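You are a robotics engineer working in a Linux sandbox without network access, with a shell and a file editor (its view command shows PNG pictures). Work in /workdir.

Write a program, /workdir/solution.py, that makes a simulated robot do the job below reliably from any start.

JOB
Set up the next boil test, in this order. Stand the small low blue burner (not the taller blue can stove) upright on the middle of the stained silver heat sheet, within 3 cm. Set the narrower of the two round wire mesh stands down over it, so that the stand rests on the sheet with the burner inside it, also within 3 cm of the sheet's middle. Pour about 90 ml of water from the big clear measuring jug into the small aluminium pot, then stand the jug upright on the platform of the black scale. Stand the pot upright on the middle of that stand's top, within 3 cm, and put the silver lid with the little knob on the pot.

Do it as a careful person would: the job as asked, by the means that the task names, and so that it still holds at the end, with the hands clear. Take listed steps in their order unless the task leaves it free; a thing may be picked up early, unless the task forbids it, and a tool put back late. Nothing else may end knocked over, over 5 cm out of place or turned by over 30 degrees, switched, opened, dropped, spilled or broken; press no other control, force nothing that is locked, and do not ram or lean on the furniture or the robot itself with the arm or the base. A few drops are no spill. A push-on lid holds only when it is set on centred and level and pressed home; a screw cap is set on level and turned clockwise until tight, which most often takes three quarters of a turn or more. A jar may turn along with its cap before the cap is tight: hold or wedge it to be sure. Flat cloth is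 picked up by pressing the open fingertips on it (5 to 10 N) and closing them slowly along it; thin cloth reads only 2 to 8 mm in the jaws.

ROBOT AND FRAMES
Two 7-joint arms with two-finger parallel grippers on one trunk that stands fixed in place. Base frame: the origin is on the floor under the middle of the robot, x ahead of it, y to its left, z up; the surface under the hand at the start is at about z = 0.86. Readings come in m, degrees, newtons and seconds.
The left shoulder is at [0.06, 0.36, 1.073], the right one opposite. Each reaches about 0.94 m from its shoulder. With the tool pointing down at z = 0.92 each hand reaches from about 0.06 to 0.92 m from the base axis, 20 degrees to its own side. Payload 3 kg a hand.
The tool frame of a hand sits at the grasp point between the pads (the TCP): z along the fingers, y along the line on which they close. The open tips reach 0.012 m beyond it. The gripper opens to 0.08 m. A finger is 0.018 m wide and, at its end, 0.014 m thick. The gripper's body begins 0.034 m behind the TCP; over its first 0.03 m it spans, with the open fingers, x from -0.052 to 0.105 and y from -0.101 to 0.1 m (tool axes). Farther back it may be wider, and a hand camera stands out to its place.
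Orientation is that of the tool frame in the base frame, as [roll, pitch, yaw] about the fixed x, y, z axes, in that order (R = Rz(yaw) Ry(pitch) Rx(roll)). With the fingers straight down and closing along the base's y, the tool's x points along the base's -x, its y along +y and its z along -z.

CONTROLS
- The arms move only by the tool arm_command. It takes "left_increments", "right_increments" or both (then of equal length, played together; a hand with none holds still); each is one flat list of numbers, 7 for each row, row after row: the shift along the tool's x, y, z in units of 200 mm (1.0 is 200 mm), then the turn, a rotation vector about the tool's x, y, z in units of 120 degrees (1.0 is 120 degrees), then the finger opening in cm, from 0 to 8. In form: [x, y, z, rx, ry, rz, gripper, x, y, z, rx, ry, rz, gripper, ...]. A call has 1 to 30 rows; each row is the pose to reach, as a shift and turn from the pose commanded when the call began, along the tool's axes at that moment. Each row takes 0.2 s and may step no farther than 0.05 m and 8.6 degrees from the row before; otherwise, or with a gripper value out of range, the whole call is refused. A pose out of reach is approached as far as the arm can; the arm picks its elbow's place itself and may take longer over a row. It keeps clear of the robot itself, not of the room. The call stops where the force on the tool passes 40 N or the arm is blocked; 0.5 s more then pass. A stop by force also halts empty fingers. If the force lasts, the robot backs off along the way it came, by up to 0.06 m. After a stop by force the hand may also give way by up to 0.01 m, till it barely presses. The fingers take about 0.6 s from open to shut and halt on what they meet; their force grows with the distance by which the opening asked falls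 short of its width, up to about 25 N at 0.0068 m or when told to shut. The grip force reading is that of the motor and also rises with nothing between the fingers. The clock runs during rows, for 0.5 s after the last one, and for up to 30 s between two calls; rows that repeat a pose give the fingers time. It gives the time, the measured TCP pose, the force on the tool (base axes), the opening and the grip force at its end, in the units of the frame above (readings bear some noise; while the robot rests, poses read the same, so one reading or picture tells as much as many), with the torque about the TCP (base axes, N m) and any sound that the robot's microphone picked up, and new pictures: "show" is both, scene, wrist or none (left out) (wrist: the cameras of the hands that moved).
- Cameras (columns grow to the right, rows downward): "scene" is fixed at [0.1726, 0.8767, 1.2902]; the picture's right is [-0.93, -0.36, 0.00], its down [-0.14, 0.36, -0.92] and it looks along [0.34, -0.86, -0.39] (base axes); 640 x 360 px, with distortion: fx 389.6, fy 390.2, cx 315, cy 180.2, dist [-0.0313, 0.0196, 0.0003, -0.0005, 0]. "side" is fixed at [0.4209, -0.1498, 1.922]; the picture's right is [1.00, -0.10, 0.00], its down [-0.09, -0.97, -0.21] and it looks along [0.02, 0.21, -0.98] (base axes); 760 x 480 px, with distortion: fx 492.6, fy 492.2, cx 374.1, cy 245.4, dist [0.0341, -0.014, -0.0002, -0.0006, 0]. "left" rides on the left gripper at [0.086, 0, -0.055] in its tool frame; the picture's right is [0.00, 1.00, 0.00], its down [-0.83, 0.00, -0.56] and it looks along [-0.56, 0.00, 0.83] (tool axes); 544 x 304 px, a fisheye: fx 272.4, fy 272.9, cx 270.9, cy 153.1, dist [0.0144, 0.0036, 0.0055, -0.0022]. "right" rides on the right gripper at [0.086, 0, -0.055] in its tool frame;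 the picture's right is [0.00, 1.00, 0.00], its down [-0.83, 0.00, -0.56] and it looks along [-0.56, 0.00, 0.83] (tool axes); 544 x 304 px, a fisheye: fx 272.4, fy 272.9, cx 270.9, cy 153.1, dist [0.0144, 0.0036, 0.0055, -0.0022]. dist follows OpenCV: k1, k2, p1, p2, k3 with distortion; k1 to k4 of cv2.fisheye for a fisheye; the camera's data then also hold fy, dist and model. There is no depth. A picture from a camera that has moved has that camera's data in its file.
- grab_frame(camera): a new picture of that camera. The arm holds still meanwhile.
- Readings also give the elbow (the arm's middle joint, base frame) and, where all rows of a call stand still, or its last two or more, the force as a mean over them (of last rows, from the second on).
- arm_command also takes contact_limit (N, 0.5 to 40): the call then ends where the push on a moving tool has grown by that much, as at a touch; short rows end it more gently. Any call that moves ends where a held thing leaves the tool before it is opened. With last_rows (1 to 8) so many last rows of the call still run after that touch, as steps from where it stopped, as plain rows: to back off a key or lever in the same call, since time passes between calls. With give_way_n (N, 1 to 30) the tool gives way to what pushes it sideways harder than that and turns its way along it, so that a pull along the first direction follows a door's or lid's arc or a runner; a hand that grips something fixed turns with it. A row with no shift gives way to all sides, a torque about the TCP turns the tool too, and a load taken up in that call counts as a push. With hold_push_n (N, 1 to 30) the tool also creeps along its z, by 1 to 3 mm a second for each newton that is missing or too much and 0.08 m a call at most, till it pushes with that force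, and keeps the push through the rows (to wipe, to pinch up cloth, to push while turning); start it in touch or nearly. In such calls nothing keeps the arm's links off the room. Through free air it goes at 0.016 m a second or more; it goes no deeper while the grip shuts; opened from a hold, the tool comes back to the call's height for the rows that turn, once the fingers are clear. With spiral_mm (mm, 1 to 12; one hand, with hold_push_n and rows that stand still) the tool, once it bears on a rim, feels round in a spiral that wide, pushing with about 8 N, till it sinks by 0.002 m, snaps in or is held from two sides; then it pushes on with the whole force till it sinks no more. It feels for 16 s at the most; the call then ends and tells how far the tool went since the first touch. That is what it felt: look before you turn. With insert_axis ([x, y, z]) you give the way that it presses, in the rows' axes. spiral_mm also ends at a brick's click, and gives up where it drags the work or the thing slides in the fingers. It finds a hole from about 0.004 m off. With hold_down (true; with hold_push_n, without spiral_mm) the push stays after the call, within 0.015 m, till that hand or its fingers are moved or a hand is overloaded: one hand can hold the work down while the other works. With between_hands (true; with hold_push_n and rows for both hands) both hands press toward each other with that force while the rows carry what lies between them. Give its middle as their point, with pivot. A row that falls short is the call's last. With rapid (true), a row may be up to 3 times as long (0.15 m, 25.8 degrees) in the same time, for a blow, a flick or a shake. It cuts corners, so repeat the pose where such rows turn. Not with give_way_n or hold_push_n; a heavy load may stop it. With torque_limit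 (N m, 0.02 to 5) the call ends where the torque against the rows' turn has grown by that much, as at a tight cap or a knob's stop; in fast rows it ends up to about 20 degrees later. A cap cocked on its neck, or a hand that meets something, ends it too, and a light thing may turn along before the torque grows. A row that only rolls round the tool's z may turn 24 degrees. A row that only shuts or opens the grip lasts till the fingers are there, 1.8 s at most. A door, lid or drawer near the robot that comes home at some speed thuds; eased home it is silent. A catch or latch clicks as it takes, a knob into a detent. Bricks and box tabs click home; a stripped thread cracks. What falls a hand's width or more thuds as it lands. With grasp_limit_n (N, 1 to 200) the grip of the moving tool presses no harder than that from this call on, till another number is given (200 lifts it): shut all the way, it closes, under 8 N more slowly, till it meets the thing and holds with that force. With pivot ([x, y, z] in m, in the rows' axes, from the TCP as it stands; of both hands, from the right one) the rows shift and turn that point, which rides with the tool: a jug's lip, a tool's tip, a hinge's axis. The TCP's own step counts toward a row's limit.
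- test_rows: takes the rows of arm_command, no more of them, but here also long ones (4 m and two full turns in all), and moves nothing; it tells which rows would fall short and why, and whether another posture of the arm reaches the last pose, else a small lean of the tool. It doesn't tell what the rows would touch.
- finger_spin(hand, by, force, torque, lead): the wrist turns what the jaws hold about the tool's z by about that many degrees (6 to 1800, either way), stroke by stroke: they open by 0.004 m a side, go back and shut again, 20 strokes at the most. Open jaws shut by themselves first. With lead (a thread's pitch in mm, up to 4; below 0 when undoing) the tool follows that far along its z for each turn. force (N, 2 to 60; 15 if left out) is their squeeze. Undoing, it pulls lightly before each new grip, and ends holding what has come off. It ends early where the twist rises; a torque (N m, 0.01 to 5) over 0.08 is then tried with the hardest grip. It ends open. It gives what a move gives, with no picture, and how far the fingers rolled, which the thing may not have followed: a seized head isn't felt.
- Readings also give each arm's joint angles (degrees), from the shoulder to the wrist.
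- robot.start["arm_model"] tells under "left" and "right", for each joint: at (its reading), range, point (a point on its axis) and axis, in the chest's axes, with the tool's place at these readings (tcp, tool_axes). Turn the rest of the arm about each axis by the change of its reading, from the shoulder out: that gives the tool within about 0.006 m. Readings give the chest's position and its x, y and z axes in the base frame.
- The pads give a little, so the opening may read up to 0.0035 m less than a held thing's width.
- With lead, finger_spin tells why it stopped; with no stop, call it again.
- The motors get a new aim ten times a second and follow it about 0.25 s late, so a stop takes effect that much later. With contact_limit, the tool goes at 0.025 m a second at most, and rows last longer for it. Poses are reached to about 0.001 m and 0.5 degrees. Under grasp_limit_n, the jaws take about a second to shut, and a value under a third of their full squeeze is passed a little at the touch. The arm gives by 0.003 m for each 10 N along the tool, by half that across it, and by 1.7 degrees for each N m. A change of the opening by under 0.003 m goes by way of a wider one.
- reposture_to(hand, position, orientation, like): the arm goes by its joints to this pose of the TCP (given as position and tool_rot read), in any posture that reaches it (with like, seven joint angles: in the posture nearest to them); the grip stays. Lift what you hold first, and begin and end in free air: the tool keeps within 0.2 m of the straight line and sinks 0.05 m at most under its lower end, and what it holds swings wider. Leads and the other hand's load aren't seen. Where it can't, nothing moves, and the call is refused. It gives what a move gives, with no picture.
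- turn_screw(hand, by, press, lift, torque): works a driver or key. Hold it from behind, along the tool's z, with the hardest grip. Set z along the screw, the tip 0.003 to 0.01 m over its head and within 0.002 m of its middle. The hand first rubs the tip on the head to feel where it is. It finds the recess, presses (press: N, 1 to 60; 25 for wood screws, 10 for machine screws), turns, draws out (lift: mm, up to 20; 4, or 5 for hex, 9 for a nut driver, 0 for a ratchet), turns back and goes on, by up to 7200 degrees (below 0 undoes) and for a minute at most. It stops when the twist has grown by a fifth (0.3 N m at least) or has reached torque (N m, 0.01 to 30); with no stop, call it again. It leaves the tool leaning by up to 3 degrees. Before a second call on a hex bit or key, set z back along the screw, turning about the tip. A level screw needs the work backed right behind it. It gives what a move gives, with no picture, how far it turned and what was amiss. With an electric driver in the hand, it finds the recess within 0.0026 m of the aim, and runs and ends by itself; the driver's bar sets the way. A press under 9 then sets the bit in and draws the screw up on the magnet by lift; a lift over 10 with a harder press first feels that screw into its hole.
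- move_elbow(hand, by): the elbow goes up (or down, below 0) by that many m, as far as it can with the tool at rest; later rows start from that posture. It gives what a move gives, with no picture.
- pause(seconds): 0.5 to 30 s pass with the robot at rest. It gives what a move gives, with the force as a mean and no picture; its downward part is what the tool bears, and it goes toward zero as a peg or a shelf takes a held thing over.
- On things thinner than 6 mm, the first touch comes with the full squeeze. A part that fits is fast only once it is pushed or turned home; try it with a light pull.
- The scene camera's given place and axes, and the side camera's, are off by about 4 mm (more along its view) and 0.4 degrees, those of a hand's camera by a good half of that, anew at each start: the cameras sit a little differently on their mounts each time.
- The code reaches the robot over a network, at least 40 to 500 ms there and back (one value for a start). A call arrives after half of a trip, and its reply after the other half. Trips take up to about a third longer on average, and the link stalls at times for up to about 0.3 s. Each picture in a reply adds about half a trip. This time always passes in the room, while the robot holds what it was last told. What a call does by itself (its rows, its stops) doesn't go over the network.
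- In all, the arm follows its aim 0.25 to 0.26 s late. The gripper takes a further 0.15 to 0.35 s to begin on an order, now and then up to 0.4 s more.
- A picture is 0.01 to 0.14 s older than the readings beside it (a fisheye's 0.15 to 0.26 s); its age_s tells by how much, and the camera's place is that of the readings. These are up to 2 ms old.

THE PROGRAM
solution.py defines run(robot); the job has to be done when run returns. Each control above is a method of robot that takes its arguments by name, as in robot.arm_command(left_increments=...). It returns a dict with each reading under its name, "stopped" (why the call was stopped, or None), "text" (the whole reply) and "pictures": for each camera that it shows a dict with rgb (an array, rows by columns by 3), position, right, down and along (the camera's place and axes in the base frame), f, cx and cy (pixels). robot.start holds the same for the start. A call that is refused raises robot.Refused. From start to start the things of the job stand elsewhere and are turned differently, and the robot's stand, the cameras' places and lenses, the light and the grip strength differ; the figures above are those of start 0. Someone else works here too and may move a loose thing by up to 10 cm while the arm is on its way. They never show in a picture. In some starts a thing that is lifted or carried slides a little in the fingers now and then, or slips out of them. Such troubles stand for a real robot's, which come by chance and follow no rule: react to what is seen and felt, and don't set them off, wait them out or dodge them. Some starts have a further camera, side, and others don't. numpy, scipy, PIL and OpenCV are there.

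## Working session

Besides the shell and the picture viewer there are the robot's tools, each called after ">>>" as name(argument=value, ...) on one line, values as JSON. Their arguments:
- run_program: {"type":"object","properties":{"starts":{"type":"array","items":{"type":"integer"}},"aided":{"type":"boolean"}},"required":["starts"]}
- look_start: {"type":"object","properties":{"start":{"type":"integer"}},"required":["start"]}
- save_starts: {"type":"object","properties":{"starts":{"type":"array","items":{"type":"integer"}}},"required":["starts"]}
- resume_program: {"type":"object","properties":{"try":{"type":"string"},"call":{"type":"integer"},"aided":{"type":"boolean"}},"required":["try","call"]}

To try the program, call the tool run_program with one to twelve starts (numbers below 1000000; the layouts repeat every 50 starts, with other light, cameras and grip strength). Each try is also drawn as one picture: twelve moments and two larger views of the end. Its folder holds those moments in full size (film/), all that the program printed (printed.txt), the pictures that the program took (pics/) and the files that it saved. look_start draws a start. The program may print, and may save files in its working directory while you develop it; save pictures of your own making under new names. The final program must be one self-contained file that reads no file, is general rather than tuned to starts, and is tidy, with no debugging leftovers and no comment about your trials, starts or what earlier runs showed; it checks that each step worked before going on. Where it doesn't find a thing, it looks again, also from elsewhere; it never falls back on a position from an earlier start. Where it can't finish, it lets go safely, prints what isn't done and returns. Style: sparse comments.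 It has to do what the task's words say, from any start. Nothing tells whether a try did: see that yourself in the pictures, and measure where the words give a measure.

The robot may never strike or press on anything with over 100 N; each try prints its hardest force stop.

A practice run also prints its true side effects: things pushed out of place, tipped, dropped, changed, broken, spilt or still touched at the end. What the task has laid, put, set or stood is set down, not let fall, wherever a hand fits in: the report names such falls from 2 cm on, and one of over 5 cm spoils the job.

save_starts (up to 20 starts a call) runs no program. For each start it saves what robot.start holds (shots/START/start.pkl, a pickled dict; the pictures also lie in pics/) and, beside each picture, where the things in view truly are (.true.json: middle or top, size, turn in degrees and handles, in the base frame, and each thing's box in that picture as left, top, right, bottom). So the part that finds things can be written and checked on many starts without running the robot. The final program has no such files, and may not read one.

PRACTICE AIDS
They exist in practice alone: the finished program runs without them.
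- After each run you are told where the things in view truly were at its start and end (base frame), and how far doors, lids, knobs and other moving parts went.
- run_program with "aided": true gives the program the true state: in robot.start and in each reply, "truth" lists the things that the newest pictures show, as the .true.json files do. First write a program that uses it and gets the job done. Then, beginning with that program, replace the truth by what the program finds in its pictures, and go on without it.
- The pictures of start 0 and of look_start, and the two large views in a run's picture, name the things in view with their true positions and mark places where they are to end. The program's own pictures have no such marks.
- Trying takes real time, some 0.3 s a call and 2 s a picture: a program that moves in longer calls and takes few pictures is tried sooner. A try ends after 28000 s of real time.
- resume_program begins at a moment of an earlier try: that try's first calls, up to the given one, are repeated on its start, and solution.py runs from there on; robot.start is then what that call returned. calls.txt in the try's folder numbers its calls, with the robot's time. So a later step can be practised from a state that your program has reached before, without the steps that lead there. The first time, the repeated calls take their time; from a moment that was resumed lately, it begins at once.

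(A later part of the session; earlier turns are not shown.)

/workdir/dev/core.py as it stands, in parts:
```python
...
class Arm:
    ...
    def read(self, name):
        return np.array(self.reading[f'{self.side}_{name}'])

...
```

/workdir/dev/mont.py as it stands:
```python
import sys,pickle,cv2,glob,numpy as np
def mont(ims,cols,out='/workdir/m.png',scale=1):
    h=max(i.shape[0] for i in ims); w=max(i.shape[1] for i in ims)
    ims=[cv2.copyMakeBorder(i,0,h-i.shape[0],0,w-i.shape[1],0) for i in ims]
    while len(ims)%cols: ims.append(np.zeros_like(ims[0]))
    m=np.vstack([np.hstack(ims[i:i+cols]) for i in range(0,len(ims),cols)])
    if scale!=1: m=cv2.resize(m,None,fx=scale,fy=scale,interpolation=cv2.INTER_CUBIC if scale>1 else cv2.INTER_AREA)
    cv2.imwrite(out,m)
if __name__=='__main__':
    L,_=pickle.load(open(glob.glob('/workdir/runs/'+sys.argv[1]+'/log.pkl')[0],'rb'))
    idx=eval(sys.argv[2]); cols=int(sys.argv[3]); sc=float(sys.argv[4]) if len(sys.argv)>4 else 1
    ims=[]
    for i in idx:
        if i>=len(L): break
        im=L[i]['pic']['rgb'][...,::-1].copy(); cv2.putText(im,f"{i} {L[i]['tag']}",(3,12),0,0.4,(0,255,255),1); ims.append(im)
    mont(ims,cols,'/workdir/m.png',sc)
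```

>>> run_program(starts=[40,41,42,43,44,45,46,47,48,49])

```text
start 40: the program ran to its end; ended at 739 s after 247 calls; force stops 0; side effects: spilled 9 ml or g; something was spilt; picture: runs/036_start40/film.png
truly, at the start (base frame, m): small blue burner middle [0.439, 0.095, 0.871], turned 96.0 degrees; aluminium heat sheet middle [0.644, 0.18, 0.861], turned -90.0 degrees; small mesh pot stand middle [0.689, 0.218, 0.88], turned -62.0 degrees; water jug middle [0.33, -0.081, 0.932], turned 72.0 degrees; aluminium pot middle [0.661, 0.113, 0.891], turned -90.0 degrees; scale platform top [0.462, -0.27, 0.878], turned -90.0 degrees; small mesh pot stand top top [0.689, 0.218, 0.898], turned -90.0 degrees; aluminium pot lid middle [0.461, 0.477, 0.87], turned -153.0 degrees; white bottle cap middle [0.69, -0.195, 0.867], turned -90.0 degrees; thermometer probe middle [0.806, 0.072, 0.981], turned -90.0 degrees; scale power button middle [0.382, -0.227, 0.876], slid to -0.0 (shut 0.0, open 0.002); black digital scale middle [0.44, -0.27, 0.869], turned -90.0 degrees; square mesh trivet middle [0.645, 0.445, 0.861], turned -82.0 degrees; enamel mug middle [0.65, -0.32, 0.9], turned -120.0 degrees; kit bin lid middle [0.889, -0.075, 1.023], turned to -0.0 degrees (shut 0.0, open 110.0); clear water bottle middle [0.802, 0.079, 0.958], turned -90.0 degrees
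truly, at the end (base frame, m): small blue burner middle [0.638, 0.177, 0.873], turned 95.0 degrees; aluminium heat sheet middle [0.644, 0.179, 0.861], turned -90.0 degrees; small mesh pot stand middle [0.636, 0.177, 0.88], turned -62.0 degrees; water jug middle [0.462, -0.255, 0.95], turned 96.0 degrees; aluminium pot middle [0.642, 0.179, 0.928], turned -90.0 degrees; small mesh pot stand top top [0.636, 0.177, 0.898], turned -90.0 degrees; aluminium pot lid middle [0.637, 0.179, 0.966], turned -154.0 degrees; scale tare button middle [0.382, -0.313, 0.876], slid to -0.0 (shut 0.0, open 0.002); black digital scale middle [0.44, -0.27, 0.869], turned -90.0 degrees; scale power button middle [0.382, -0.227, 0.876], slid to -0.0 (shut 0.0, open 0.002); teaspoon middle [0.555, -0.35, 0.867], turned -87.0 degrees; sponge middle [0.59, -0.515, 0.876]; lighter trigger middle [0.567, 0.64, 0.881], slid to -0.0 (shut 0.0, open 0.003); square mesh trivet middle [0.645, 0.445, 0.861], turned -82.0 degrees; enamel mug middle [0.65, -0.32, 0.9], turned -120.0 degrees; green long lighter middle [0.569, 0.613, 0.87], turned -86.0 degrees
truly, parts that move: scale power button slides from 0 (shut) to 2 (open) mm: -0 at the start, -0 to -0 on the way, -0 at the end; kit bin lid turns from 0 (shut) to 110 (open) degrees: -0 at the start, -0 to -0 on the way, -0 at the end; scale tare button slides from 0 (shut) to 2 (open) mm: -0 at the start, -0 to -0 on the way, -0 at the end; lighter trigger slides from 0 (shut) to 3 (open) mm: -0 at the start, -0 to -0 on the way, -0 at the end; stopwatch start button slides from 0 (shut) to 2 (open) mm: -0 at the start, -0 to -0 on the way, -0 at the end; stopwatch reset button slides from 0 (shut) to 2 (open) mm: -0 at the start, -0 to -0 on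 the way, -0 at the end
Trying again: the jug has slid down in the fingers
The boil test is set up.
Water poured, by weight: 92 ml

start 41: the program ran to its end; ended at 719 s after 255 calls; force stops 0; side effects: none; picture: runs/036_start41/film.png
truly, at the start (base frame, m): small blue burner middle [0.427, 0.027, 0.871], turned -145.0 degrees; aluminium heat sheet middle [0.644, 0.129, 0.861], turned -90.0 degrees; small mesh pot stand middle [0.689, 0.168, 0.88], turned -62.0 degrees; water jug middle [0.354, -0.133, 0.932], turned -23.0 degrees; aluminium pot middle [0.661, 0.063, 0.891], turned -90.0 degrees; scale platform top [0.462, -0.32, 0.878], turned -90.0 degrees; small mesh pot stand top top [0.689, 0.168, 0.898], turned -90.0 degrees; aluminium pot lid middle [0.385, 0.239, 0.87], turned -26.0 degrees; black digital scale middle [0.44, -0.32, 0.869], turned -90.0 degrees; scale power button middle [0.382, -0.277, 0.876], slid to -0.0 (shut 0.0, open 0.002); enamel mug middle [0.65, -0.37, 0.9], turned -120.0 degrees; white bottle cap middle [0.69, -0.245, 0.867], turned -90.0 degrees; scale tare button middle [0.382, -0.363, 0.876], slid to -0.0 (shut 0.0, open 0.002); teaspoon middle [0.555, -0.4, 0.867], turned -87.0 degrees; thermometer probe middle [0.806, 0.022, 0.981], turned -90.0 degrees; thermometer power button middle [0.797, -0.285, 0.888], slid to -0.0 (shut 0.0, open 0.002)
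truly, at the end (base frame, m): small blue burner middle [0.636, 0.13, 0.873], turned -149.0 degrees; aluminium heat sheet middle [0.644, 0.129, 0.861], turned -90.0 degrees; small mesh pot stand middle [0.635, 0.132, 0.88], turned -61.0 degrees; water jug middle [0.457, -0.305, 0.95], turned 119.0 degrees; aluminium pot middle [0.643, 0.128, 0.928], turned -90.0 degrees; scale platform top [0.462, -0.32, 0.878], turned -90.0 degrees; small mesh pot stand top top [0.635, 0.132, 0.898], turned -89.0 degrees; aluminium pot lid middle [0.638, 0.128, 0.966], turned -27.0 degrees; scale tare button middle [0.382, -0.363, 0.876], slid to -0.0 (shut 0.0, open 0.002); scale power button middle [0.382, -0.277, 0.876], slid to -0.0 (shut 0.0, open 0.002); black digital scale middle [0.44, -0.32, 0.869], turned -90.0 degrees; teaspoon middle [0.555, -0.4, 0.867], turned -87.0 degrees; sponge middle [0.59, -0.565, 0.876]; green long lighter middle [0.569, 0.563, 0.87], turned -86.0 degrees; enamel mug middle [0.65, -0.37, 0.9], turned -120.0 degrees; square mesh trivet middle [0.645, 0.395, 0.861], turned -82.0 degrees
truly, parts that move: scale power button slides from 0 (shut) to 2 (open) mm: -0 at the start, -0 to -0 on the way, -0 at the end; scale tare button slides from 0 (shut) to 2 (open) mm: -0 at the start, -0 to -0 on the way, -0 at the end; thermometer power button slides from 0 (shut) to 2 (open) mm: -0 at the start, -0 to -0 on the way, -0 at the end; lighter trigger slides from 0 (shut) to 3 (open) mm: -0 at the start, -0 to -0 on the way, -0 at the end; kit bin lid turns from 0 (shut) to 110 (open) degrees: -0 at the start, -0 to -0 on the way, -0 at the end
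Trying again: the jug has slid down in the fingers
The boil test is set up.
Water poured, by weight: 88 ml

start 42: the program ran to its end; ended at 668 s after 243 calls; force stops 0; side effects: none; picture: runs/036_start42/film.png
truly, at the start (base frame, m): small blue burner middle [0.513, 0.373, 0.871], turned 130.0 degrees; aluminium heat sheet middle [0.694, 0.23, 0.861], turned -90.0 degrees; small mesh pot stand middle [0.739, 0.268, 0.88], turned -62.0 degrees; water jug middle [0.393, 0.059, 0.932], turned 134.0 degrees; aluminium pot middle [0.711, 0.163, 0.891], turned -90.0 degrees; scale platform top [0.512, -0.22, 0.878], turned -90.0 degrees; small mesh pot stand top top [0.739, 0.268, 0.898], turned -90.0 degrees; aluminium pot lid middle [0.553, 0.488, 0.87], turned -165.0 degrees; white bottle cap middle [0.74, -0.145, 0.867], turned -90.0 degrees; thermometer probe middle [0.856, 0.122, 0.981], turned -90.0 degrees; enamel mug middle [0.7, -0.27, 0.9], turned -120.0 degrees; black digital scale middle [0.49, -0.22, 0.869], turned -90.0 degrees; kit bin lid middle [0.939, -0.025, 1.023], turned to -0.0 degrees (shut 0.0, open 110.0); scale power button middle [0.432, -0.177, 0.876], slid to -0.0 (shut 0.0, open 0.002); thermometer power button middle [0.847, -0.185, 0.888], slid to -0.0 (shut 0.0, open 0.002); braided probe lead middle [0.863, 0.112, 0.937]
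truly, at the end (base frame, m): small blue burner middle [0.685, 0.228, 0.873], turned 130.0 degrees; aluminium heat sheet middle [0.694, 0.23, 0.861], turned -90.0 degrees; small mesh pot stand middle [0.685, 0.226, 0.88], turned -63.0 degrees; water jug middle [0.514, -0.204, 0.95], turned 86.0 degrees; aluminium pot middle [0.691, 0.228, 0.928], turned -89.0 degrees; scale platform top [0.512, -0.22, 0.878], turned -90.0 degrees; small mesh pot stand top top [0.685, 0.226, 0.898], turned -91.0 degrees; aluminium pot lid middle [0.685, 0.228, 0.966], turned -162.0 degrees; scale tare button middle [0.432, -0.263, 0.876], slid to -0.0 (shut 0.0, open 0.002); black digital scale middle [0.49, -0.22, 0.869], turned -90.0 degrees; scale power button middle [0.432, -0.177, 0.876], slid to -0.0 (shut 0.0, open 0.002); teaspoon middle [0.605, -0.3, 0.867], turned -87.0 degrees; sponge middle [0.64, -0.465, 0.876]
truly, parts that move: kit bin lid turns from 0 (shut) to 110 (open) degrees: -0 at the start, -0 to -0 on the way, -0 at the end; scale power button slides from 0 (shut) to 2 (open) mm: -0 at the start, -0 to -0 on the way, -0 at the end; thermometer power button slides from 0 (shut) to 2 (open) mm: -0 at the start, -0 to -0 on the way, -0 at the end; scale tare button slides from 0 (shut) to 2 (open) mm: -0 at the start, -0 to -0 on the way, -0 at the end; lighter trigger slides from 0 (shut) to 3 (open) mm: -0 at the start, -0 to -0 on the way, -0 at the end; stopwatch start button slides from 0 (shut) to 2 (open) mm: -0 at the start, -0 to -0 on the way, -0 at the end; stopwatch reset button slides from 0 (shut) to 2 (open) mm: -0 at the start, -0 to -0 on the way, -0 at the end
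Trying again: the left arm stopped: stopped in row 2 (left hand): the held thing left the tool; the commanded pose is now the measured one
The boil test is set up.
Water poured, by weight: 91 ml

start 43: the program ran to its end; ended at 687 s after 227 calls; force stops 0; side effects: none; picture: runs/036_start43/film.png
truly, at the start (base frame, m): small blue burner middle [0.357, 0.184, 0.871], turned -5.0 degrees; aluminium heat sheet middle [0.694, 0.129, 0.861], turned -90.0 degrees; small mesh pot stand middle [0.739, 0.168, 0.88], turned -62.0 degrees; water jug middle [0.449, -0.063, 0.932], turned -73.0 degrees; aluminium pot middle [0.711, 0.063, 0.891], turned -90.0 degrees; scale platform top [0.512, -0.32, 0.878], turned -90.0 degrees; small mesh pot stand top top [0.739, 0.168, 0.898], turned -90.0 degrees; aluminium pot lid middle [0.43, 0.273, 0.87], turned -138.0 degrees; scale power button middle [0.432, -0.277, 0.876], slid to -0.0 (shut 0.0, open 0.002); square mesh trivet middle [0.695, 0.395, 0.861], turned -82.0 degrees; black digital scale middle [0.49, -0.32, 0.869], turned -90.0 degrees; scale tare button middle [0.432, -0.363, 0.876], slid to -0.0 (shut 0.0, open 0.002); lighter trigger middle [0.617, 0.59, 0.881], slid to -0.0 (shut 0.0, open 0.003); small measuring cup middle [0.795, 0.405, 0.88], turned -70.0 degrees; white bottle cap middle [0.74, -0.245, 0.867], turned -90.0 degrees; flat brown burner middle [0.815, 0.235, 0.867], turned -30.0 degrees
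truly, at the end (base frame, m): small blue burner middle [0.686, 0.128, 0.873], turned -2.0 degrees; aluminium heat sheet middle [0.694, 0.129, 0.861], turned -90.0 degrees; small mesh pot stand middle [0.688, 0.127, 0.88], turned -63.0 degrees; water jug middle [0.506, -0.308, 0.95], turned 119.0 degrees; aluminium pot middle [0.69, 0.128, 0.928], turned -90.0 degrees; scale platform top [0.512, -0.32, 0.878], turned -90.0 degrees; small mesh pot stand top top [0.688, 0.127, 0.898], turned -91.0 degrees; aluminium pot lid middle [0.685, 0.128, 0.966], turned -137.0 degrees; scale tare button middle [0.432, -0.363, 0.876], slid to -0.0 (shut 0.0, open 0.002); scale power button middle [0.432, -0.277, 0.876], slid to -0.0 (shut 0.0, open 0.002); black digital scale middle [0.49, -0.32, 0.869], turned -90.0 degrees; teaspoon middle [0.605, -0.4, 0.867], turned -87.0 degrees; lighter trigger middle [0.617, 0.59, 0.881], slid to -0.0 (shut 0.0, open 0.003); sponge middle [0.64, -0.565, 0.876]; green long lighter middle [0.619, 0.563, 0.87], turned -86.0 degrees; enamel mug middle [0.7, -0.37, 0.9], turned -120.0 degrees
truly, parts that move: scale power button slides from 0 (shut) to 2 (open) mm: -0 at the start, -0 to -0 on the way, -0 at the end; scale tare button slides from 0 (shut) to 2 (open) mm: -0 at the start, -0 to -0 on the way, -0 at the end; lighter trigger slides from 0 (shut) to 3 (open) mm: -0 at the start, -0 to -0 on the way, -0 at the end; kit bin lid turns from 0 (shut) to 110 (open) degrees: -0 at the start, -0 to -0 on the way, -0 at the end
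Trying again: the pot has moved
The boil test is set up.
Water poured, by weight: 90 ml

start 44: the program ran to its end; ended at 652 s after 218 calls; force stops 0; side effects: none; picture: runs/036_start44/film.png
truly, at the start (base frame, m): small blue burner middle [0.391, 0.091, 0.871], turned -82.0 degrees; aluminium heat sheet middle [0.744, 0.18, 0.861], turned -90.0 degrees; small mesh pot stand middle [0.789, 0.218, 0.88], turned -62.0 degrees; water jug middle [0.479, -0.07, 0.932], turned 35.0 degrees; aluminium pot middle [0.761, 0.113, 0.891], turned -90.0 degrees; scale platform top [0.562, -0.27, 0.878], turned -90.0 degrees; small mesh pot stand top top [0.789, 0.218, 0.898], turned -90.0 degrees; aluminium pot lid middle [0.518, 0.449, 0.87], turned 87.0 degrees; scale power button middle [0.482, -0.227, 0.876], slid to -0.0 (shut 0.0, open 0.002); black digital scale middle [0.54, -0.27, 0.869], turned -90.0 degrees; scale tare button middle [0.482, -0.313, 0.876], slid to -0.0 (shut 0.0, open 0.002); white bottle cap middle [0.79, -0.195, 0.867], turned -90.0 degrees; enamel mug middle [0.75, -0.32, 0.9], turned -120.0 degrees; teaspoon middle [0.655, -0.35, 0.867], turned -87.0 degrees; thermometer probe middle [0.906, 0.072, 0.981], turned -90.0 degrees; square mesh trivet middle [0.745, 0.445, 0.861], turned -82.0 degrees
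truly, at the end (base frame, m): small blue burner middle [0.739, 0.178, 0.873], turned -82.0 degrees; aluminium heat sheet middle [0.744, 0.179, 0.861], turned -90.0 degrees; small mesh pot stand middle [0.737, 0.177, 0.88], turned -62.0 degrees; water jug middle [0.56, -0.254, 0.95], turned 96.0 degrees; aluminium pot middle [0.743, 0.177, 0.928], turned -129.0 degrees; scale platform top [0.562, -0.27, 0.878], turned -90.0 degrees; small mesh pot stand top top [0.737, 0.177, 0.898], turned -90.0 degrees; aluminium pot lid middle [0.738, 0.18, 0.966], turned 87.0 degrees; scale tare button middle [0.482, -0.313, 0.876], slid to -0.0 (shut 0.0, open 0.002); scale power button middle [0.482, -0.227, 0.876], slid to -0.0 (shut 0.0, open 0.002); black digital scale middle [0.54, -0.27, 0.869], turned -90.0 degrees; teaspoon middle [0.655, -0.35, 0.867], turned -87.0 degrees; sponge middle [0.69, -0.515, 0.876]
truly, parts that move: scale power button slides from 0 (shut) to 2 (open) mm: -0 at the start, -0 to -0 on the way, -0 at the end; scale tare button slides from 0 (shut) to 2 (open) mm: -0 at the start, -0 to -0 on the way, -0 at the end; kit bin lid turns from 0 (shut) to 110 (open) degrees: -0 at the start, -0 to -0 on the way, -0 at the end; lighter trigger slides from 0 (shut) to 3 (open) mm: -0 at the start, -0 to -0 on the way, -0 at the end
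The boil test is set up.
Water poured, by weight: 87 ml

start 45: the program ran to its end; ended at 679 s after 243 calls; force stops 0; side effects: none; picture: runs/036_start45/film.png
truly, at the start (base frame, m): small blue burner middle [0.442, 0.146, 0.871], turned 66.0 degrees; aluminium heat sheet middle [0.644, 0.179, 0.861], turned -90.0 degrees; small mesh pot stand middle [0.689, 0.218, 0.88], turned -62.0 degrees; water jug middle [0.381, -0.065, 0.932], turned -112.0 degrees; aluminium pot middle [0.661, 0.113, 0.891], turned -90.0 degrees; scale platform top [0.462, -0.27, 0.878], turned -90.0 degrees; small mesh pot stand top top [0.689, 0.218, 0.898], turned -90.0 degrees; aluminium pot lid middle [0.326, 0.392, 0.87], turned 131.0 degrees; thermometer probe middle [0.806, 0.072, 0.981], turned -90.0 degrees; kit bin lid middle [0.888, -0.075, 1.023], turned to -0.0 degrees (shut 0.0, open 110.0); white bottle cap middle [0.69, -0.195, 0.867], turned -90.0 degrees; clear water bottle middle [0.802, 0.079, 0.958], turned -90.0 degrees; braided probe lead middle [0.813, 0.062, 0.937]; square mesh trivet middle [0.645, 0.445, 0.861], turned -82.0 degrees; dark weighing dish middle [0.803, -0.032, 0.875], turned -90.0 degrees; enamel mug middle [0.65, -0.32, 0.9], turned -120.0 degrees
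truly, at the end (base frame, m): small blue burner middle [0.636, 0.177, 0.873], turned 65.0 degrees; aluminium heat sheet middle [0.644, 0.179, 0.861], turned -90.0 degrees; small mesh pot stand middle [0.635, 0.183, 0.88], turned -61.0 degrees; water jug middle [0.46, -0.255, 0.95], turned 96.0 degrees; aluminium pot middle [0.641, 0.177, 0.928], turned -89.0 degrees; scale platform top [0.462, -0.27, 0.878], turned -90.0 degrees; small mesh pot stand top top [0.635, 0.183, 0.898], turned -89.0 degrees; aluminium pot lid middle [0.636, 0.177, 0.966], turned 131.0 degrees; scale tare button middle [0.382, -0.313, 0.876], slid to -0.0 (shut 0.0, open 0.002); black digital scale middle [0.44, -0.27, 0.869], turned -90.0 degrees; scale power button middle [0.382, -0.227, 0.876], slid to -0.0 (shut 0.0, open 0.002); teaspoon middle [0.555, -0.35, 0.867], turned -87.0 degrees; sponge middle [0.59, -0.515, 0.876]; lighter trigger middle [0.567, 0.64, 0.881], slid to -0.0 (shut 0.0, open 0.003); enamel mug middle [0.65, -0.32, 0.9], turned -120.0 degrees; square mesh trivet middle [0.645, 0.445, 0.861], turned -82.0 degrees
truly, parts that move: kit bin lid turns from 0 (shut) to 110 (open) degrees: -0 at the start, -0 to -0 on the way, -0 at the end; scale power button slides from 0 (shut) to 2 (open) mm: -0 at the start, -0 to -0 on the way, -0 at the end; scale tare button slides from 0 (shut) to 2 (open) mm: -0 at the start, -0 to -0 on the way, -0 at the end; lighter trigger slides from 0 (shut) to 3 (open) mm: -0 at the start, -0 to -0 on the way, -0 at the end; stopwatch start button slides from 0 (shut) to 2 (open) mm: -0 at the start, -0 to -0 on the way, -0 at the end
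The boil test is set up.
Water poured, by weight: 90 ml

start 46: the program ran to its end; ended at 662 s after 249 calls; force stops 0; side effects: none; picture: runs/036_start46/film.png
truly, at the start (base frame, m): small blue burner middle [0.416, 0.053, 0.871], turned -73.0 degrees; aluminium heat sheet middle [0.644, 0.179, 0.861], turned -90.0 degrees; small mesh pot stand middle [0.689, 0.218, 0.88], turned -62.0 degrees; water jug middle [0.374, -0.082, 0.932], turned -11.0 degrees; aluminium pot middle [0.661, 0.113, 0.891], turned -90.0 degrees; scale platform top [0.462, -0.27, 0.878], turned -90.0 degrees; small mesh pot stand top top [0.689, 0.218, 0.898], turned -90.0 degrees; aluminium pot lid middle [0.303, 0.251, 0.87], turned 139.0 degrees; thermometer probe middle [0.806, 0.072, 0.981], turned -90.0 degrees; kit bin lid middle [0.888, -0.075, 1.023], turned to -0.0 degrees (shut 0.0, open 110.0); white bottle cap middle [0.69, -0.195, 0.867], turned -90.0 degrees; enamel mug middle [0.65, -0.32, 0.9], turned -120.0 degrees; square mesh trivet middle [0.645, 0.445, 0.861], turned -82.0 degrees; thermometer power button middle [0.797, -0.235, 0.888], slid to -0.0 (shut 0.0, open 0.002); braided probe lead middle [0.813, 0.062, 0.937]; clear water bottle middle [0.802, 0.079, 0.958], turned -90.0 degrees
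truly, at the end (base frame, m): small blue burner middle [0.635, 0.177, 0.873], turned 12.0 degrees; aluminium heat sheet middle [0.644, 0.179, 0.861], turned -90.0 degrees; small mesh pot stand middle [0.635, 0.179, 0.88], turned -62.0 degrees; water jug middle [0.455, -0.256, 0.95], turned 124.0 degrees; aluminium pot middle [0.64, 0.177, 0.928], turned -90.0 degrees; scale platform top [0.462, -0.27, 0.878], turned -90.0 degrees; small mesh pot stand top top [0.635, 0.179, 0.898], turned -90.0 degrees; aluminium pot lid middle [0.634, 0.177, 0.966], turned 139.0 degrees; scale tare button middle [0.382, -0.313, 0.876], slid to -0.0 (shut 0.0, open 0.002); black digital scale middle [0.44, -0.27, 0.869], turned -90.0 degrees; scale power button middle [0.382, -0.227, 0.876], slid to -0.0 (shut 0.0, open 0.002); teaspoon middle [0.555, -0.35, 0.867], turned -87.0 degrees; sponge middle [0.59, -0.515, 0.876]; lighter trigger middle [0.567, 0.64, 0.881], slid to -0.0 (shut 0.0, open 0.003); square mesh trivet middle [0.645, 0.445, 0.861], turned -82.0 degrees; enamel mug middle [0.65, -0.32, 0.9], turned -120.0 degrees
truly, parts that move: kit bin lid turns from 0 (shut) to 110 (open) degrees: -0 at the start, -0 to -0 on the way, -0 at the end; thermometer power button slides from 0 (shut) to 2 (open) mm: -0 at the start, -0 to -0 on the way, -0 at the end; scale power button slides from 0 (shut) to 2 (open) mm: -0 at the start, -0 to -0 on the way, -0 at the end; scale tare button slides from 0 (shut) to 2 (open) mm: -0 at the start, -0 to -0 on the way, -0 at the end; lighter trigger slides from 0 (shut) to 3 (open) mm: -0 at the start, -0 to -0 on the way, -0 at the end
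The boil test is set up.
Water poured, by weight: 86 ml

start 47: the program ran to its end; ended at 638 s after 226 calls; force stops 0; side effects: none; picture: runs/036_start47/film.png
truly, at the start (base frame, m): small blue burner middle [0.369, 0.057, 0.871], turned -80.0 degrees; aluminium heat sheet middle [0.694, 0.129, 0.861], turned -90.0 degrees; small mesh pot stand middle [0.739, 0.168, 0.88], turned -62.0 degrees; water jug middle [0.424, -0.082, 0.932], turned -101.0 degrees; aluminium pot middle [0.711, 0.063, 0.891], turned -90.0 degrees; scale platform top [0.512, -0.32, 0.878], turned -90.0 degrees; small mesh pot stand top top [0.739, 0.168, 0.898], turned -90.0 degrees; aluminium pot lid middle [0.428, 0.265, 0.87], turned -70.0 degrees; white bottle cap middle [0.74, -0.245, 0.867], turned -90.0 degrees; enamel mug middle [0.7, -0.37, 0.9], turned -120.0 degrees; thermometer probe middle [0.856, 0.022, 0.981], turned -90.0 degrees; black digital scale middle [0.49, -0.32, 0.869], turned -90.0 degrees; scale power button middle [0.432, -0.277, 0.876], slid to -0.0 (shut 0.0, open 0.002); kit bin lid middle [0.938, -0.125, 1.023], turned to -0.0 degrees (shut 0.0, open 110.0); square mesh trivet middle [0.695, 0.395, 0.861], turned -82.0 degrees; thermometer power button middle [0.847, -0.285, 0.888], slid to -0.0 (shut 0.0, open 0.002)
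truly, at the end (base frame, m): small blue burner middle [0.685, 0.127, 0.873], turned -30.0 degrees; aluminium heat sheet middle [0.694, 0.129, 0.861], turned -90.0 degrees; small mesh pot stand middle [0.684, 0.132, 0.88], turned -62.0 degrees; water jug middle [0.514, -0.306, 0.95], turned 86.0 degrees; aluminium pot middle [0.688, 0.128, 0.928], turned -88.0 degrees; scale platform top [0.512, -0.32, 0.878], turned -90.0 degrees; small mesh pot stand top top [0.684, 0.132, 0.898], turned -90.0 degrees; aluminium pot lid middle [0.682, 0.128, 0.966], turned -71.0 degrees; scale tare button middle [0.432, -0.363, 0.876], slid to -0.0 (shut 0.0, open 0.002); scale power button middle [0.432, -0.277, 0.876], slid to -0.0 (shut 0.0, open 0.002); black digital scale middle [0.49, -0.32, 0.869], turned -90.0 degrees; teaspoon middle [0.605, -0.4, 0.867], turned -87.0 degrees; lighter trigger middle [0.617, 0.59, 0.881], slid to -0.0 (shut 0.0, open 0.003); sponge middle [0.64, -0.565, 0.876]; green long lighter middle [0.619, 0.563, 0.87], turned -86.0 degrees; enamel mug middle [0.7, -0.37, 0.9], turned -120.0 degrees
truly, parts that move: scale power button slides from 0 (shut) to 2 (open) mm: -0 at the start, -0 to -0 on the way, -0 at the end; kit bin lid turns from 0 (shut) to 110 (open) degrees: -0 at the start, -0 to -0 on the way, -0 at the end; thermometer power button slides from 0 (shut) to 2 (open) mm: -0 at the start, -0 to -0 on the way, -0 at the end; scale tare button slides from 0 (shut) to 2 (open) mm: -0 at the start, -0 to -0 on the way, -0 at the end; lighter trigger slides from 0 (shut) to 3 (open) mm: -0 at the start, -0 to -0 on the way, -0 at the end
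The boil test is set up.
Water poured, by weight: 89 ml

start 48: the program ran to its end; ended at 636 s after 231 calls; force stops 0; side effects: none; picture: runs/036_start48/film.png
truly, at the start (base frame, m): small blue burner middle [0.586, 0.462, 0.871], turned -167.0 degrees; aluminium heat sheet middle [0.744, 0.23, 0.861], turned -90.0 degrees; small mesh pot stand middle [0.789, 0.268, 0.88], turned -62.0 degrees; water jug middle [0.504, 0.054, 0.932], turned -173.0 degrees; aluminium pot middle [0.761, 0.163, 0.891], turned -90.0 degrees; scale platform top [0.562, -0.22, 0.878], turned -90.0 degrees; small mesh pot stand top top [0.789, 0.268, 0.898], turned -90.0 degrees; aluminium pot lid middle [0.426, 0.281, 0.87], turned 171.0 degrees; scale power button middle [0.482, -0.177, 0.876], slid to -0.0 (shut 0.0, open 0.002); black digital scale middle [0.54, -0.22, 0.869], turned -90.0 degrees; thermometer probe middle [0.906, 0.122, 0.981], turned -90.0 degrees; white bottle cap middle [0.79, -0.145, 0.867], turned -90.0 degrees; enamel mug middle [0.75, -0.27, 0.9], turned -120.0 degrees; scale tare button middle [0.482, -0.263, 0.876], slid to -0.0 (shut 0.0, open 0.002); kit bin lid middle [0.989, -0.025, 1.023], turned to -0.0 degrees (shut 0.0, open 110.0); clear water bottle middle [0.902, 0.129, 0.958], turned -90.0 degrees
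truly, at the end (base frame, m): small blue burner middle [0.737, 0.228, 0.873], turned -168.0 degrees; aluminium heat sheet middle [0.744, 0.23, 0.861], turned -90.0 degrees; small mesh pot stand middle [0.735, 0.232, 0.88], turned -63.0 degrees; water jug middle [0.564, -0.206, 0.95], turned 81.0 degrees; aluminium pot middle [0.739, 0.23, 0.928], turned -90.0 degrees; scale platform top [0.562, -0.22, 0.878], turned -90.0 degrees; small mesh pot stand top top [0.735, 0.232, 0.898], turned -91.0 degrees; aluminium pot lid middle [0.733, 0.23, 0.966], turned 171.0 degrees; scale tare button middle [0.482, -0.263, 0.876], slid to -0.0 (shut 0.0, open 0.002); scale power button middle [0.482, -0.177, 0.876], slid to -0.0 (shut 0.0, open 0.002); black digital scale middle [0.54, -0.22, 0.869], turned -90.0 degrees; teaspoon middle [0.655, -0.3, 0.867], turned -87.0 degrees; sponge middle [0.69, -0.465, 0.876]
truly, parts that move: scale power button slides from 0 (shut) to 2 (open) mm: -0 at the start, -0 to -0 on the way, -0 at the end; scale tare button slides from 0 (shut) to 2 (open) mm: -0 at the start, -0 to -0 on the way, -0 at the end; kit bin lid turns from 0 (shut) to 110 (open) degrees: -0 at the start, -0 to -0 on the way, -0 at the end; thermometer power button slides from 0 (shut) to 2 (open) mm: -0 at the start, -0 to -0 on the way, -0 at the end; lighter trigger slides from 0 (shut) to 3 (open) mm: -0 at the start, -0 to -0 on the way, -0 at the end; stopwatch start button slides from 0 (shut) to 2 (open) mm: -0 at the start, -0 to -0 on the way, -0 at the end; stopwatch reset button slides from 0 (shut) to 2 (open) mm: -0 at the start, -0 to -0 on the way, -0 at the end; thermometer unit button slides from 0 (shut) to 2 (open) mm: -0 at the start, -0 to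 -0 on the way, -0 at the end
Trying again: the jug has slid down in the fingers
The boil test is set up.
Water poured, by weight: 88 ml

start 49: the program ran to its end; ended at 685 s after 229 calls; force stops 0; side effects: none; picture: runs/036_start49/film.png
truly, at the start (base frame, m): small blue burner middle [0.382, 0.141, 0.871], turned 117.0 degrees; aluminium heat sheet middle [0.644, 0.18, 0.861], turned -90.0 degrees; small mesh pot stand middle [0.689, 0.218, 0.88], turned -62.0 degrees; water jug middle [0.424, -0.013, 0.932], turned 0.0 degrees; aluminium pot middle [0.661, 0.113, 0.891], turned -90.0 degrees; scale platform top [0.462, -0.27, 0.878], turned -90.0 degrees; small mesh pot stand top top [0.689, 0.218, 0.898], turned -90.0 degrees; aluminium pot lid middle [0.381, 0.41, 0.87], turned 165.0 degrees; kit bin lid middle [0.889, -0.075, 1.023], turned to -0.0 degrees (shut 0.0, open 110.0); thermometer probe middle [0.806, 0.072, 0.981], turned -90.0 degrees; white bottle cap middle [0.69, -0.195, 0.867], turned -90.0 degrees; enamel mug middle [0.65, -0.32, 0.9], turned -120.0 degrees; thermometer power button middle [0.797, -0.235, 0.888], slid to -0.0 (shut 0.0, open 0.002); thermometer unit button middle [0.797, -0.265, 0.888], slid to -0.0 (shut 0.0, open 0.002); square mesh trivet middle [0.645, 0.445, 0.861], turned -82.0 degrees; braided probe lead middle [0.813, 0.062, 0.937]
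truly, at the end (base frame, m): small blue burner middle [0.635, 0.177, 0.873], turned 166.0 degrees; aluminium heat sheet middle [0.644, 0.18, 0.861], turned -90.0 degrees; small mesh pot stand middle [0.632, 0.183, 0.88], turned -62.0 degrees; water jug middle [0.461, -0.253, 0.95], turned 96.0 degrees; aluminium pot middle [0.638, 0.178, 0.928], turned -89.0 degrees; scale platform top [0.462, -0.27, 0.878], turned -90.0 degrees; small mesh pot stand top top [0.632, 0.183, 0.898], turned -90.0 degrees; aluminium pot lid middle [0.633, 0.178, 0.966], turned 165.0 degrees; scale tare button middle [0.382, -0.313, 0.876], slid to -0.0 (shut 0.0, open 0.002); black digital scale middle [0.44, -0.27, 0.869], turned -90.0 degrees; scale power button middle [0.382, -0.227, 0.876], slid to -0.0 (shut 0.0, open 0.002); teaspoon middle [0.555, -0.35, 0.867], turned -87.0 degrees; sponge middle [0.59, -0.515, 0.876]; lighter trigger middle [0.567, 0.64, 0.881], slid to -0.0 (shut 0.0, open 0.003); enamel mug middle [0.65, -0.32, 0.9], turned -120.0 degrees; square mesh trivet middle [0.645, 0.445, 0.861], turned -82.0 degrees
truly, parts that move: kit bin lid turns from 0 (shut) to 110 (open) degrees: -0 at the start, -0 to -0 on the way, -0 at the end; thermometer power button slides from 0 (shut) to 2 (open) mm: -0 at the start, -0 to -0 on the way, -0 at the end; thermometer unit button slides from 0 (shut) to 2 (open) mm: -0 at the start, -0 to -0 on the way, -0 at the end; scale power button slides from 0 (shut) to 2 (open) mm: -0 at the start, -0 to -0 on the way, -0 at the end; scale tare button slides from 0 (shut) to 2 (open) mm: -0 at the start, -0 to -0 on the way, -0 at the end; lighter trigger slides from 0 (shut) to 3 (open) mm: -0 at the start, -0 to -0 on the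 way, -0 at the end; stopwatch start button slides from 0 (shut) to 2 (open) mm: -0 at the start, -0 to -0 on the way, -0 at the end
The boil test is set up.
Water poured, by weight: 99 ml
```

```bash
cd /workdir/runs/036_start40; ls . film pics | tr '\n' ' ' | cut -c1-1500; echo; wc calls.txt; sed -n '105,175p' calls.txt | cut -c1-200
```

```text
.: calls.txt film film.png pics printed.txt solution.py  film: 00_0s.png 01_38s.png 02_85s.png 03_110s.png 04_140s.png 05_167s.png 06_211s.png 07_248s.png 08_359s.png 09_502s.png 10_605s.png 11_739s.png  pics: 000_left.json 000_left.png 000_right.json 000_right.png 000_scene.json 000_scene.png 000_side.json 000_side.png 005_left.json 005_left.png 007_right.json 007_right.png 015_right.json 015_right.png 019_right.json 019_right.png 025_left.json 025_left.png 029_left.json 029_left.png 034_left.json 034_left.png 038_left.json 038_left.png 046_left.json 046_left.png 049_left.json 049_left.png 057_left.json 057_left.png 063_left.json 063_left.png 067_left.json 067_left.png 075_left.json 075_left.png 081_left.json 081_left.png 084_left.json 084_left.png 094_left.json 094_left.png 097_left.json 097_left.png 102_left.json 102_left.png 109_left.json 109_left.png 113_left.json 113_left.png 117_left.json 117_left.png 124_left.json 124_left.png 130_right.json 130_right.png 134_right.json 134_right.png 143_right.json 143_right.png 154_right.json 154_right.png 159_right.json 159_right.png 168_right.json 168_right.png 171_right.json 171_right.png 176_right.json 176_right.png 184_right.json 184_right.png 192_right.json 192_right.png 214_right.json 214_right.png 221_right.json 221_right.png 227_left.json 227_left.png 231_left.json 231_left.png 239_left.json 239_left.png 243_left.json 243_left.png 246_left.json 246_left.png 253_left.json 253_left.png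 257_left.json 257_left.png 262_left.json 

 247  988 5380 calls.txt
105 223.0 s arm_command
106 224.2 s pause
107 224.3 s grab_frame
108 226.2 s arm_command
109 227.5 s arm_command
110 228.7 s pause
111 228.9 s grab_frame
112 230.5 s arm_command
113 231.8 s arm_command
114 233.1 s arm_command
115 235.5 s arm_command
116 237.8 s arm_command
117 239.4 s arm_command
118 240.6 s pause
119 240.8 s grab_frame
120 244.0 s arm_command
121 248.1 s arm_command
122 278.7 s pause
123 309.4 s pause
124 340.1 s pause
125 341.2 s pause
126 341.4 s grab_frame
127 344.8 s pause
128 349.7 s arm_command
129 352.6 s arm_command
130 353.8 s pause
131 353.9 s grab_frame
132 356.0 s arm_command
133 357.3 s arm_command
134 358.6 s arm_command
135 360.5 s arm_command
136 362.8 s arm_command
137 365.1 s arm_command
138 366.2 s pause
139 366.4 s grab_frame
140 367.9 s arm_command
141 369.1 s pause
142 369.3 s grab_frame
143 371.2 s arm_command
144 372.5 s arm_command
145 373.8 s arm_command
146 374.9 s pause
147 375.1 s grab_frame
148 376.6 s arm_command
149 377.9 s arm_command
150 380.3 s arm_command
151 382.6 s arm_command
152 384.3 s arm_command
153 385.5 s pause
154 385.7 s grab_frame
155 388.2 s arm_command
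156 392.4 s arm_command
157 423.1 s pause
158 453.8 s pause
159 454.9 s pause
160 455.1 s grab_frame
161 462.0 s arm_command
162 466.0 s arm_command
163 466.9 s arm_command
164 469.6 s pause
165 471.3 s arm_command
166 502.0 s pause
167 532.6 s pause
168 537.7 s arm_command
169 538.6 s arm_command
170 541.3 s pause
171 543.2 s arm_command
172 573.9 s pause
173 604.5 s pause
174 611.2 s arm_command
175 612.3 s arm_command
```

View /workdir/runs/036_start40/film.png

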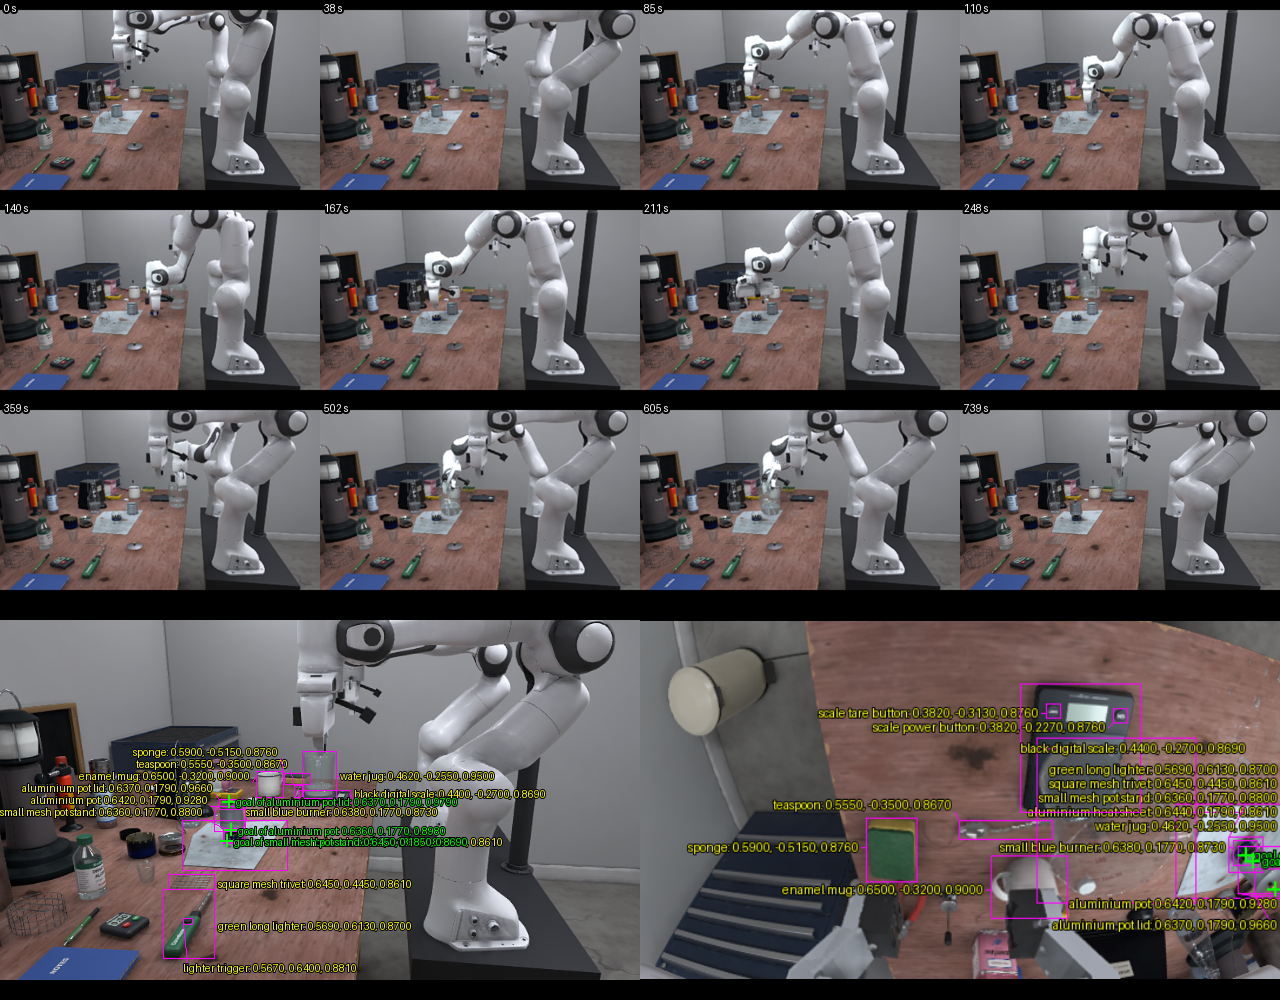

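```bash
cd /workdir/dev; python3 - <<'E'
import cv2
from mont import mont
d='/workdir/runs/036_start40/'
ims=[]
for n in ('143_right','154_right','159_right','168_right','184_right','192_right','214_right','221_right','227_left'):
    im=cv2.imread(d+'pics/'+n+'.png'); cv2.putText(im,n,(3,12),0,0.45,(0,255,255)); ims.append(im)
mont(ims,3)
ims=[cv2.resize(cv2.imread(d+'film/'+n)[20:260,130:450],None,fx=2,fy=2,interpolation=cv2.INTER_CUBIC) for n in ('07_248s.png','08_359s.png','09_502s.png','10_605s.png')]
mont(ims,2,'/workdir/m2.png')
E
cat /workdir/runs/036_start40/pics/192_right.json | head -c 900
```

```text
{"position": [0.5167, -0.0317, 1.1306], "right": [-0.6151, 0.7862, -0.0599], "down": [0.6319, 0.5371, 0.5589], "along": [0.4716, 0.3059, -0.8272], "f": 272.4, "cx": 270.9, "cy": 153.1, "fy": 272.9, "dist": [0.0144, 0.0036, 0.0055, -0.0022], "model": "fisheye", "age_s": 0.21}
```

View /workdir/m.png

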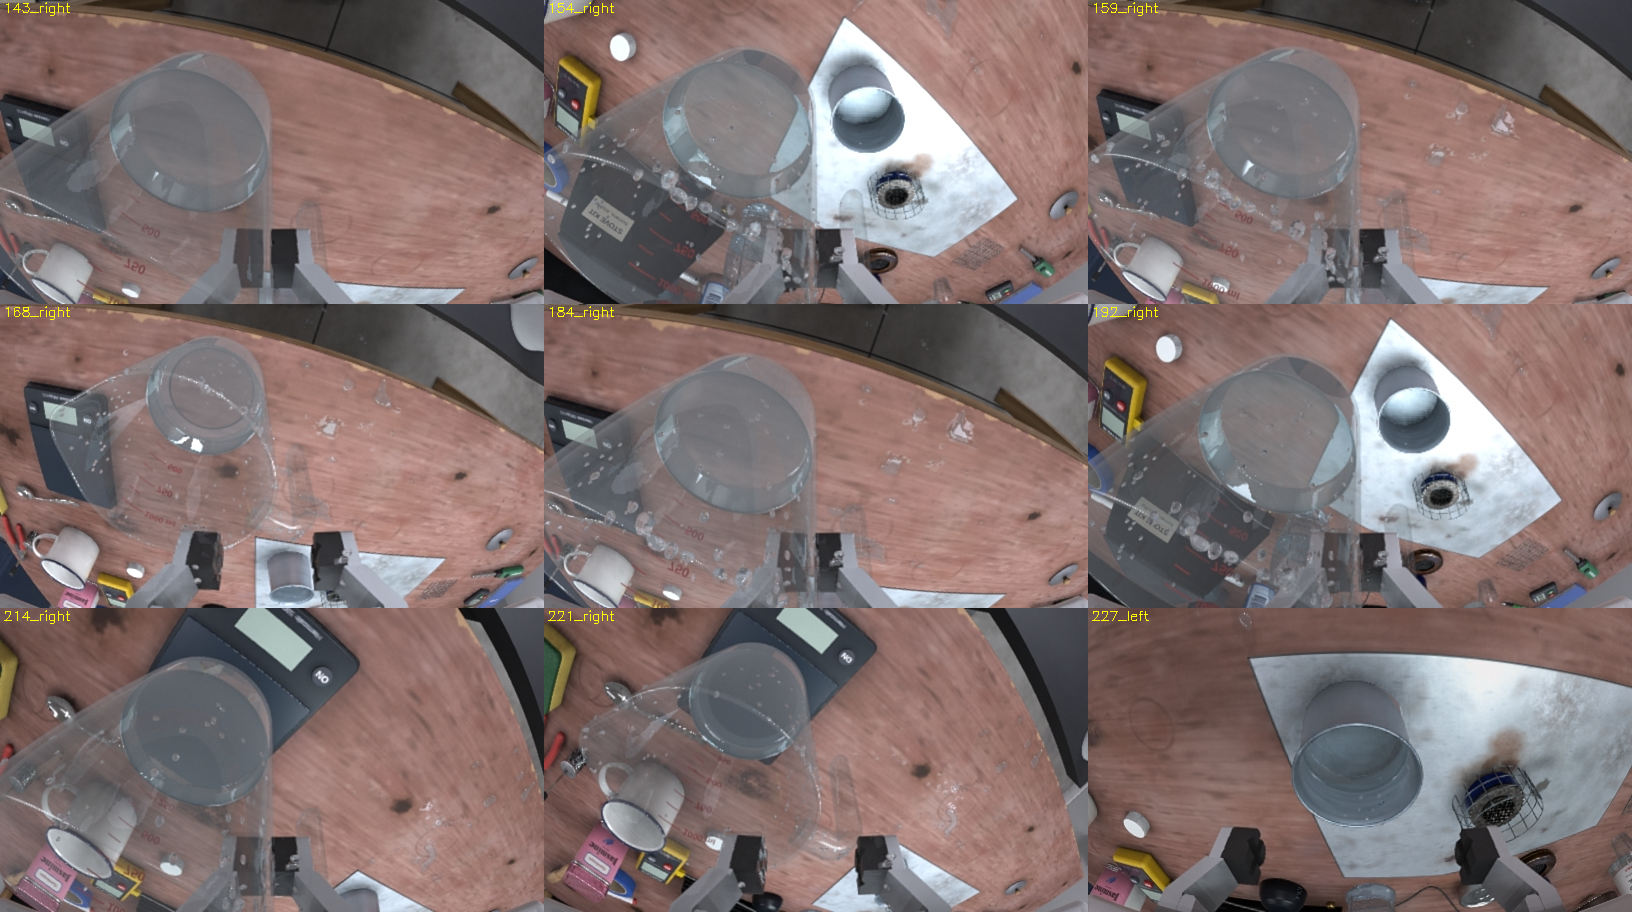

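View /workdir/m2.png

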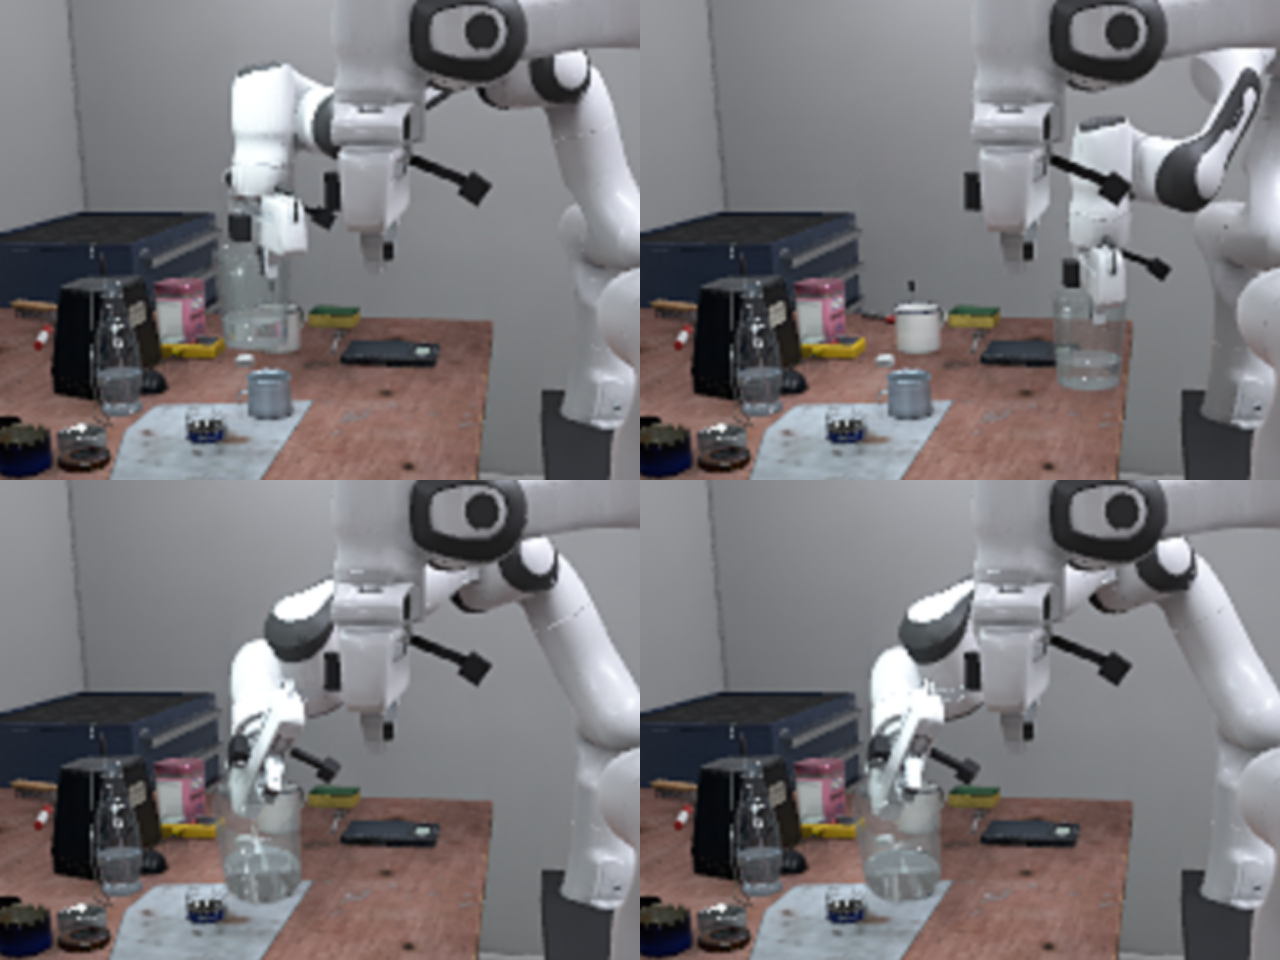

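```bash
cd /workdir/dev; cat > q5.py <<'E'
import cv2,glob,re,sys
from mont import mont
ims=[]
for d in sys.argv[1:]:
    d='/workdir/runs/'+d
    calls=[l.split() for l in open(d+'/calls.txt')]
    t=[float(c[1]) for c in calls]
    first=[i for i in range(1,len(t)) if calls[i][3]=='pause' and t[i]-t[i-1]>29][0]
    n=sum(c[3]=='grab_frame' for c in calls[:first])
    pics=[p for p in sorted(glob.glob(d+'/pics/*.png')) if '/000_' not in p]
    im=cv2.imread(pics[n]); cv2.putText(im,d[14:]+(' SLID' if 'jug has slid' in open(d+'/printed.txt').read() else ''),(3,14),0,0.5,(0,255,255)); ims.append(im)
mont(ims,3)
E
python3 q5.py 036_start4{0,1,2,3,4,5,6,7,8,9} 033_start88 033_start86
```

```text
(no output)
```

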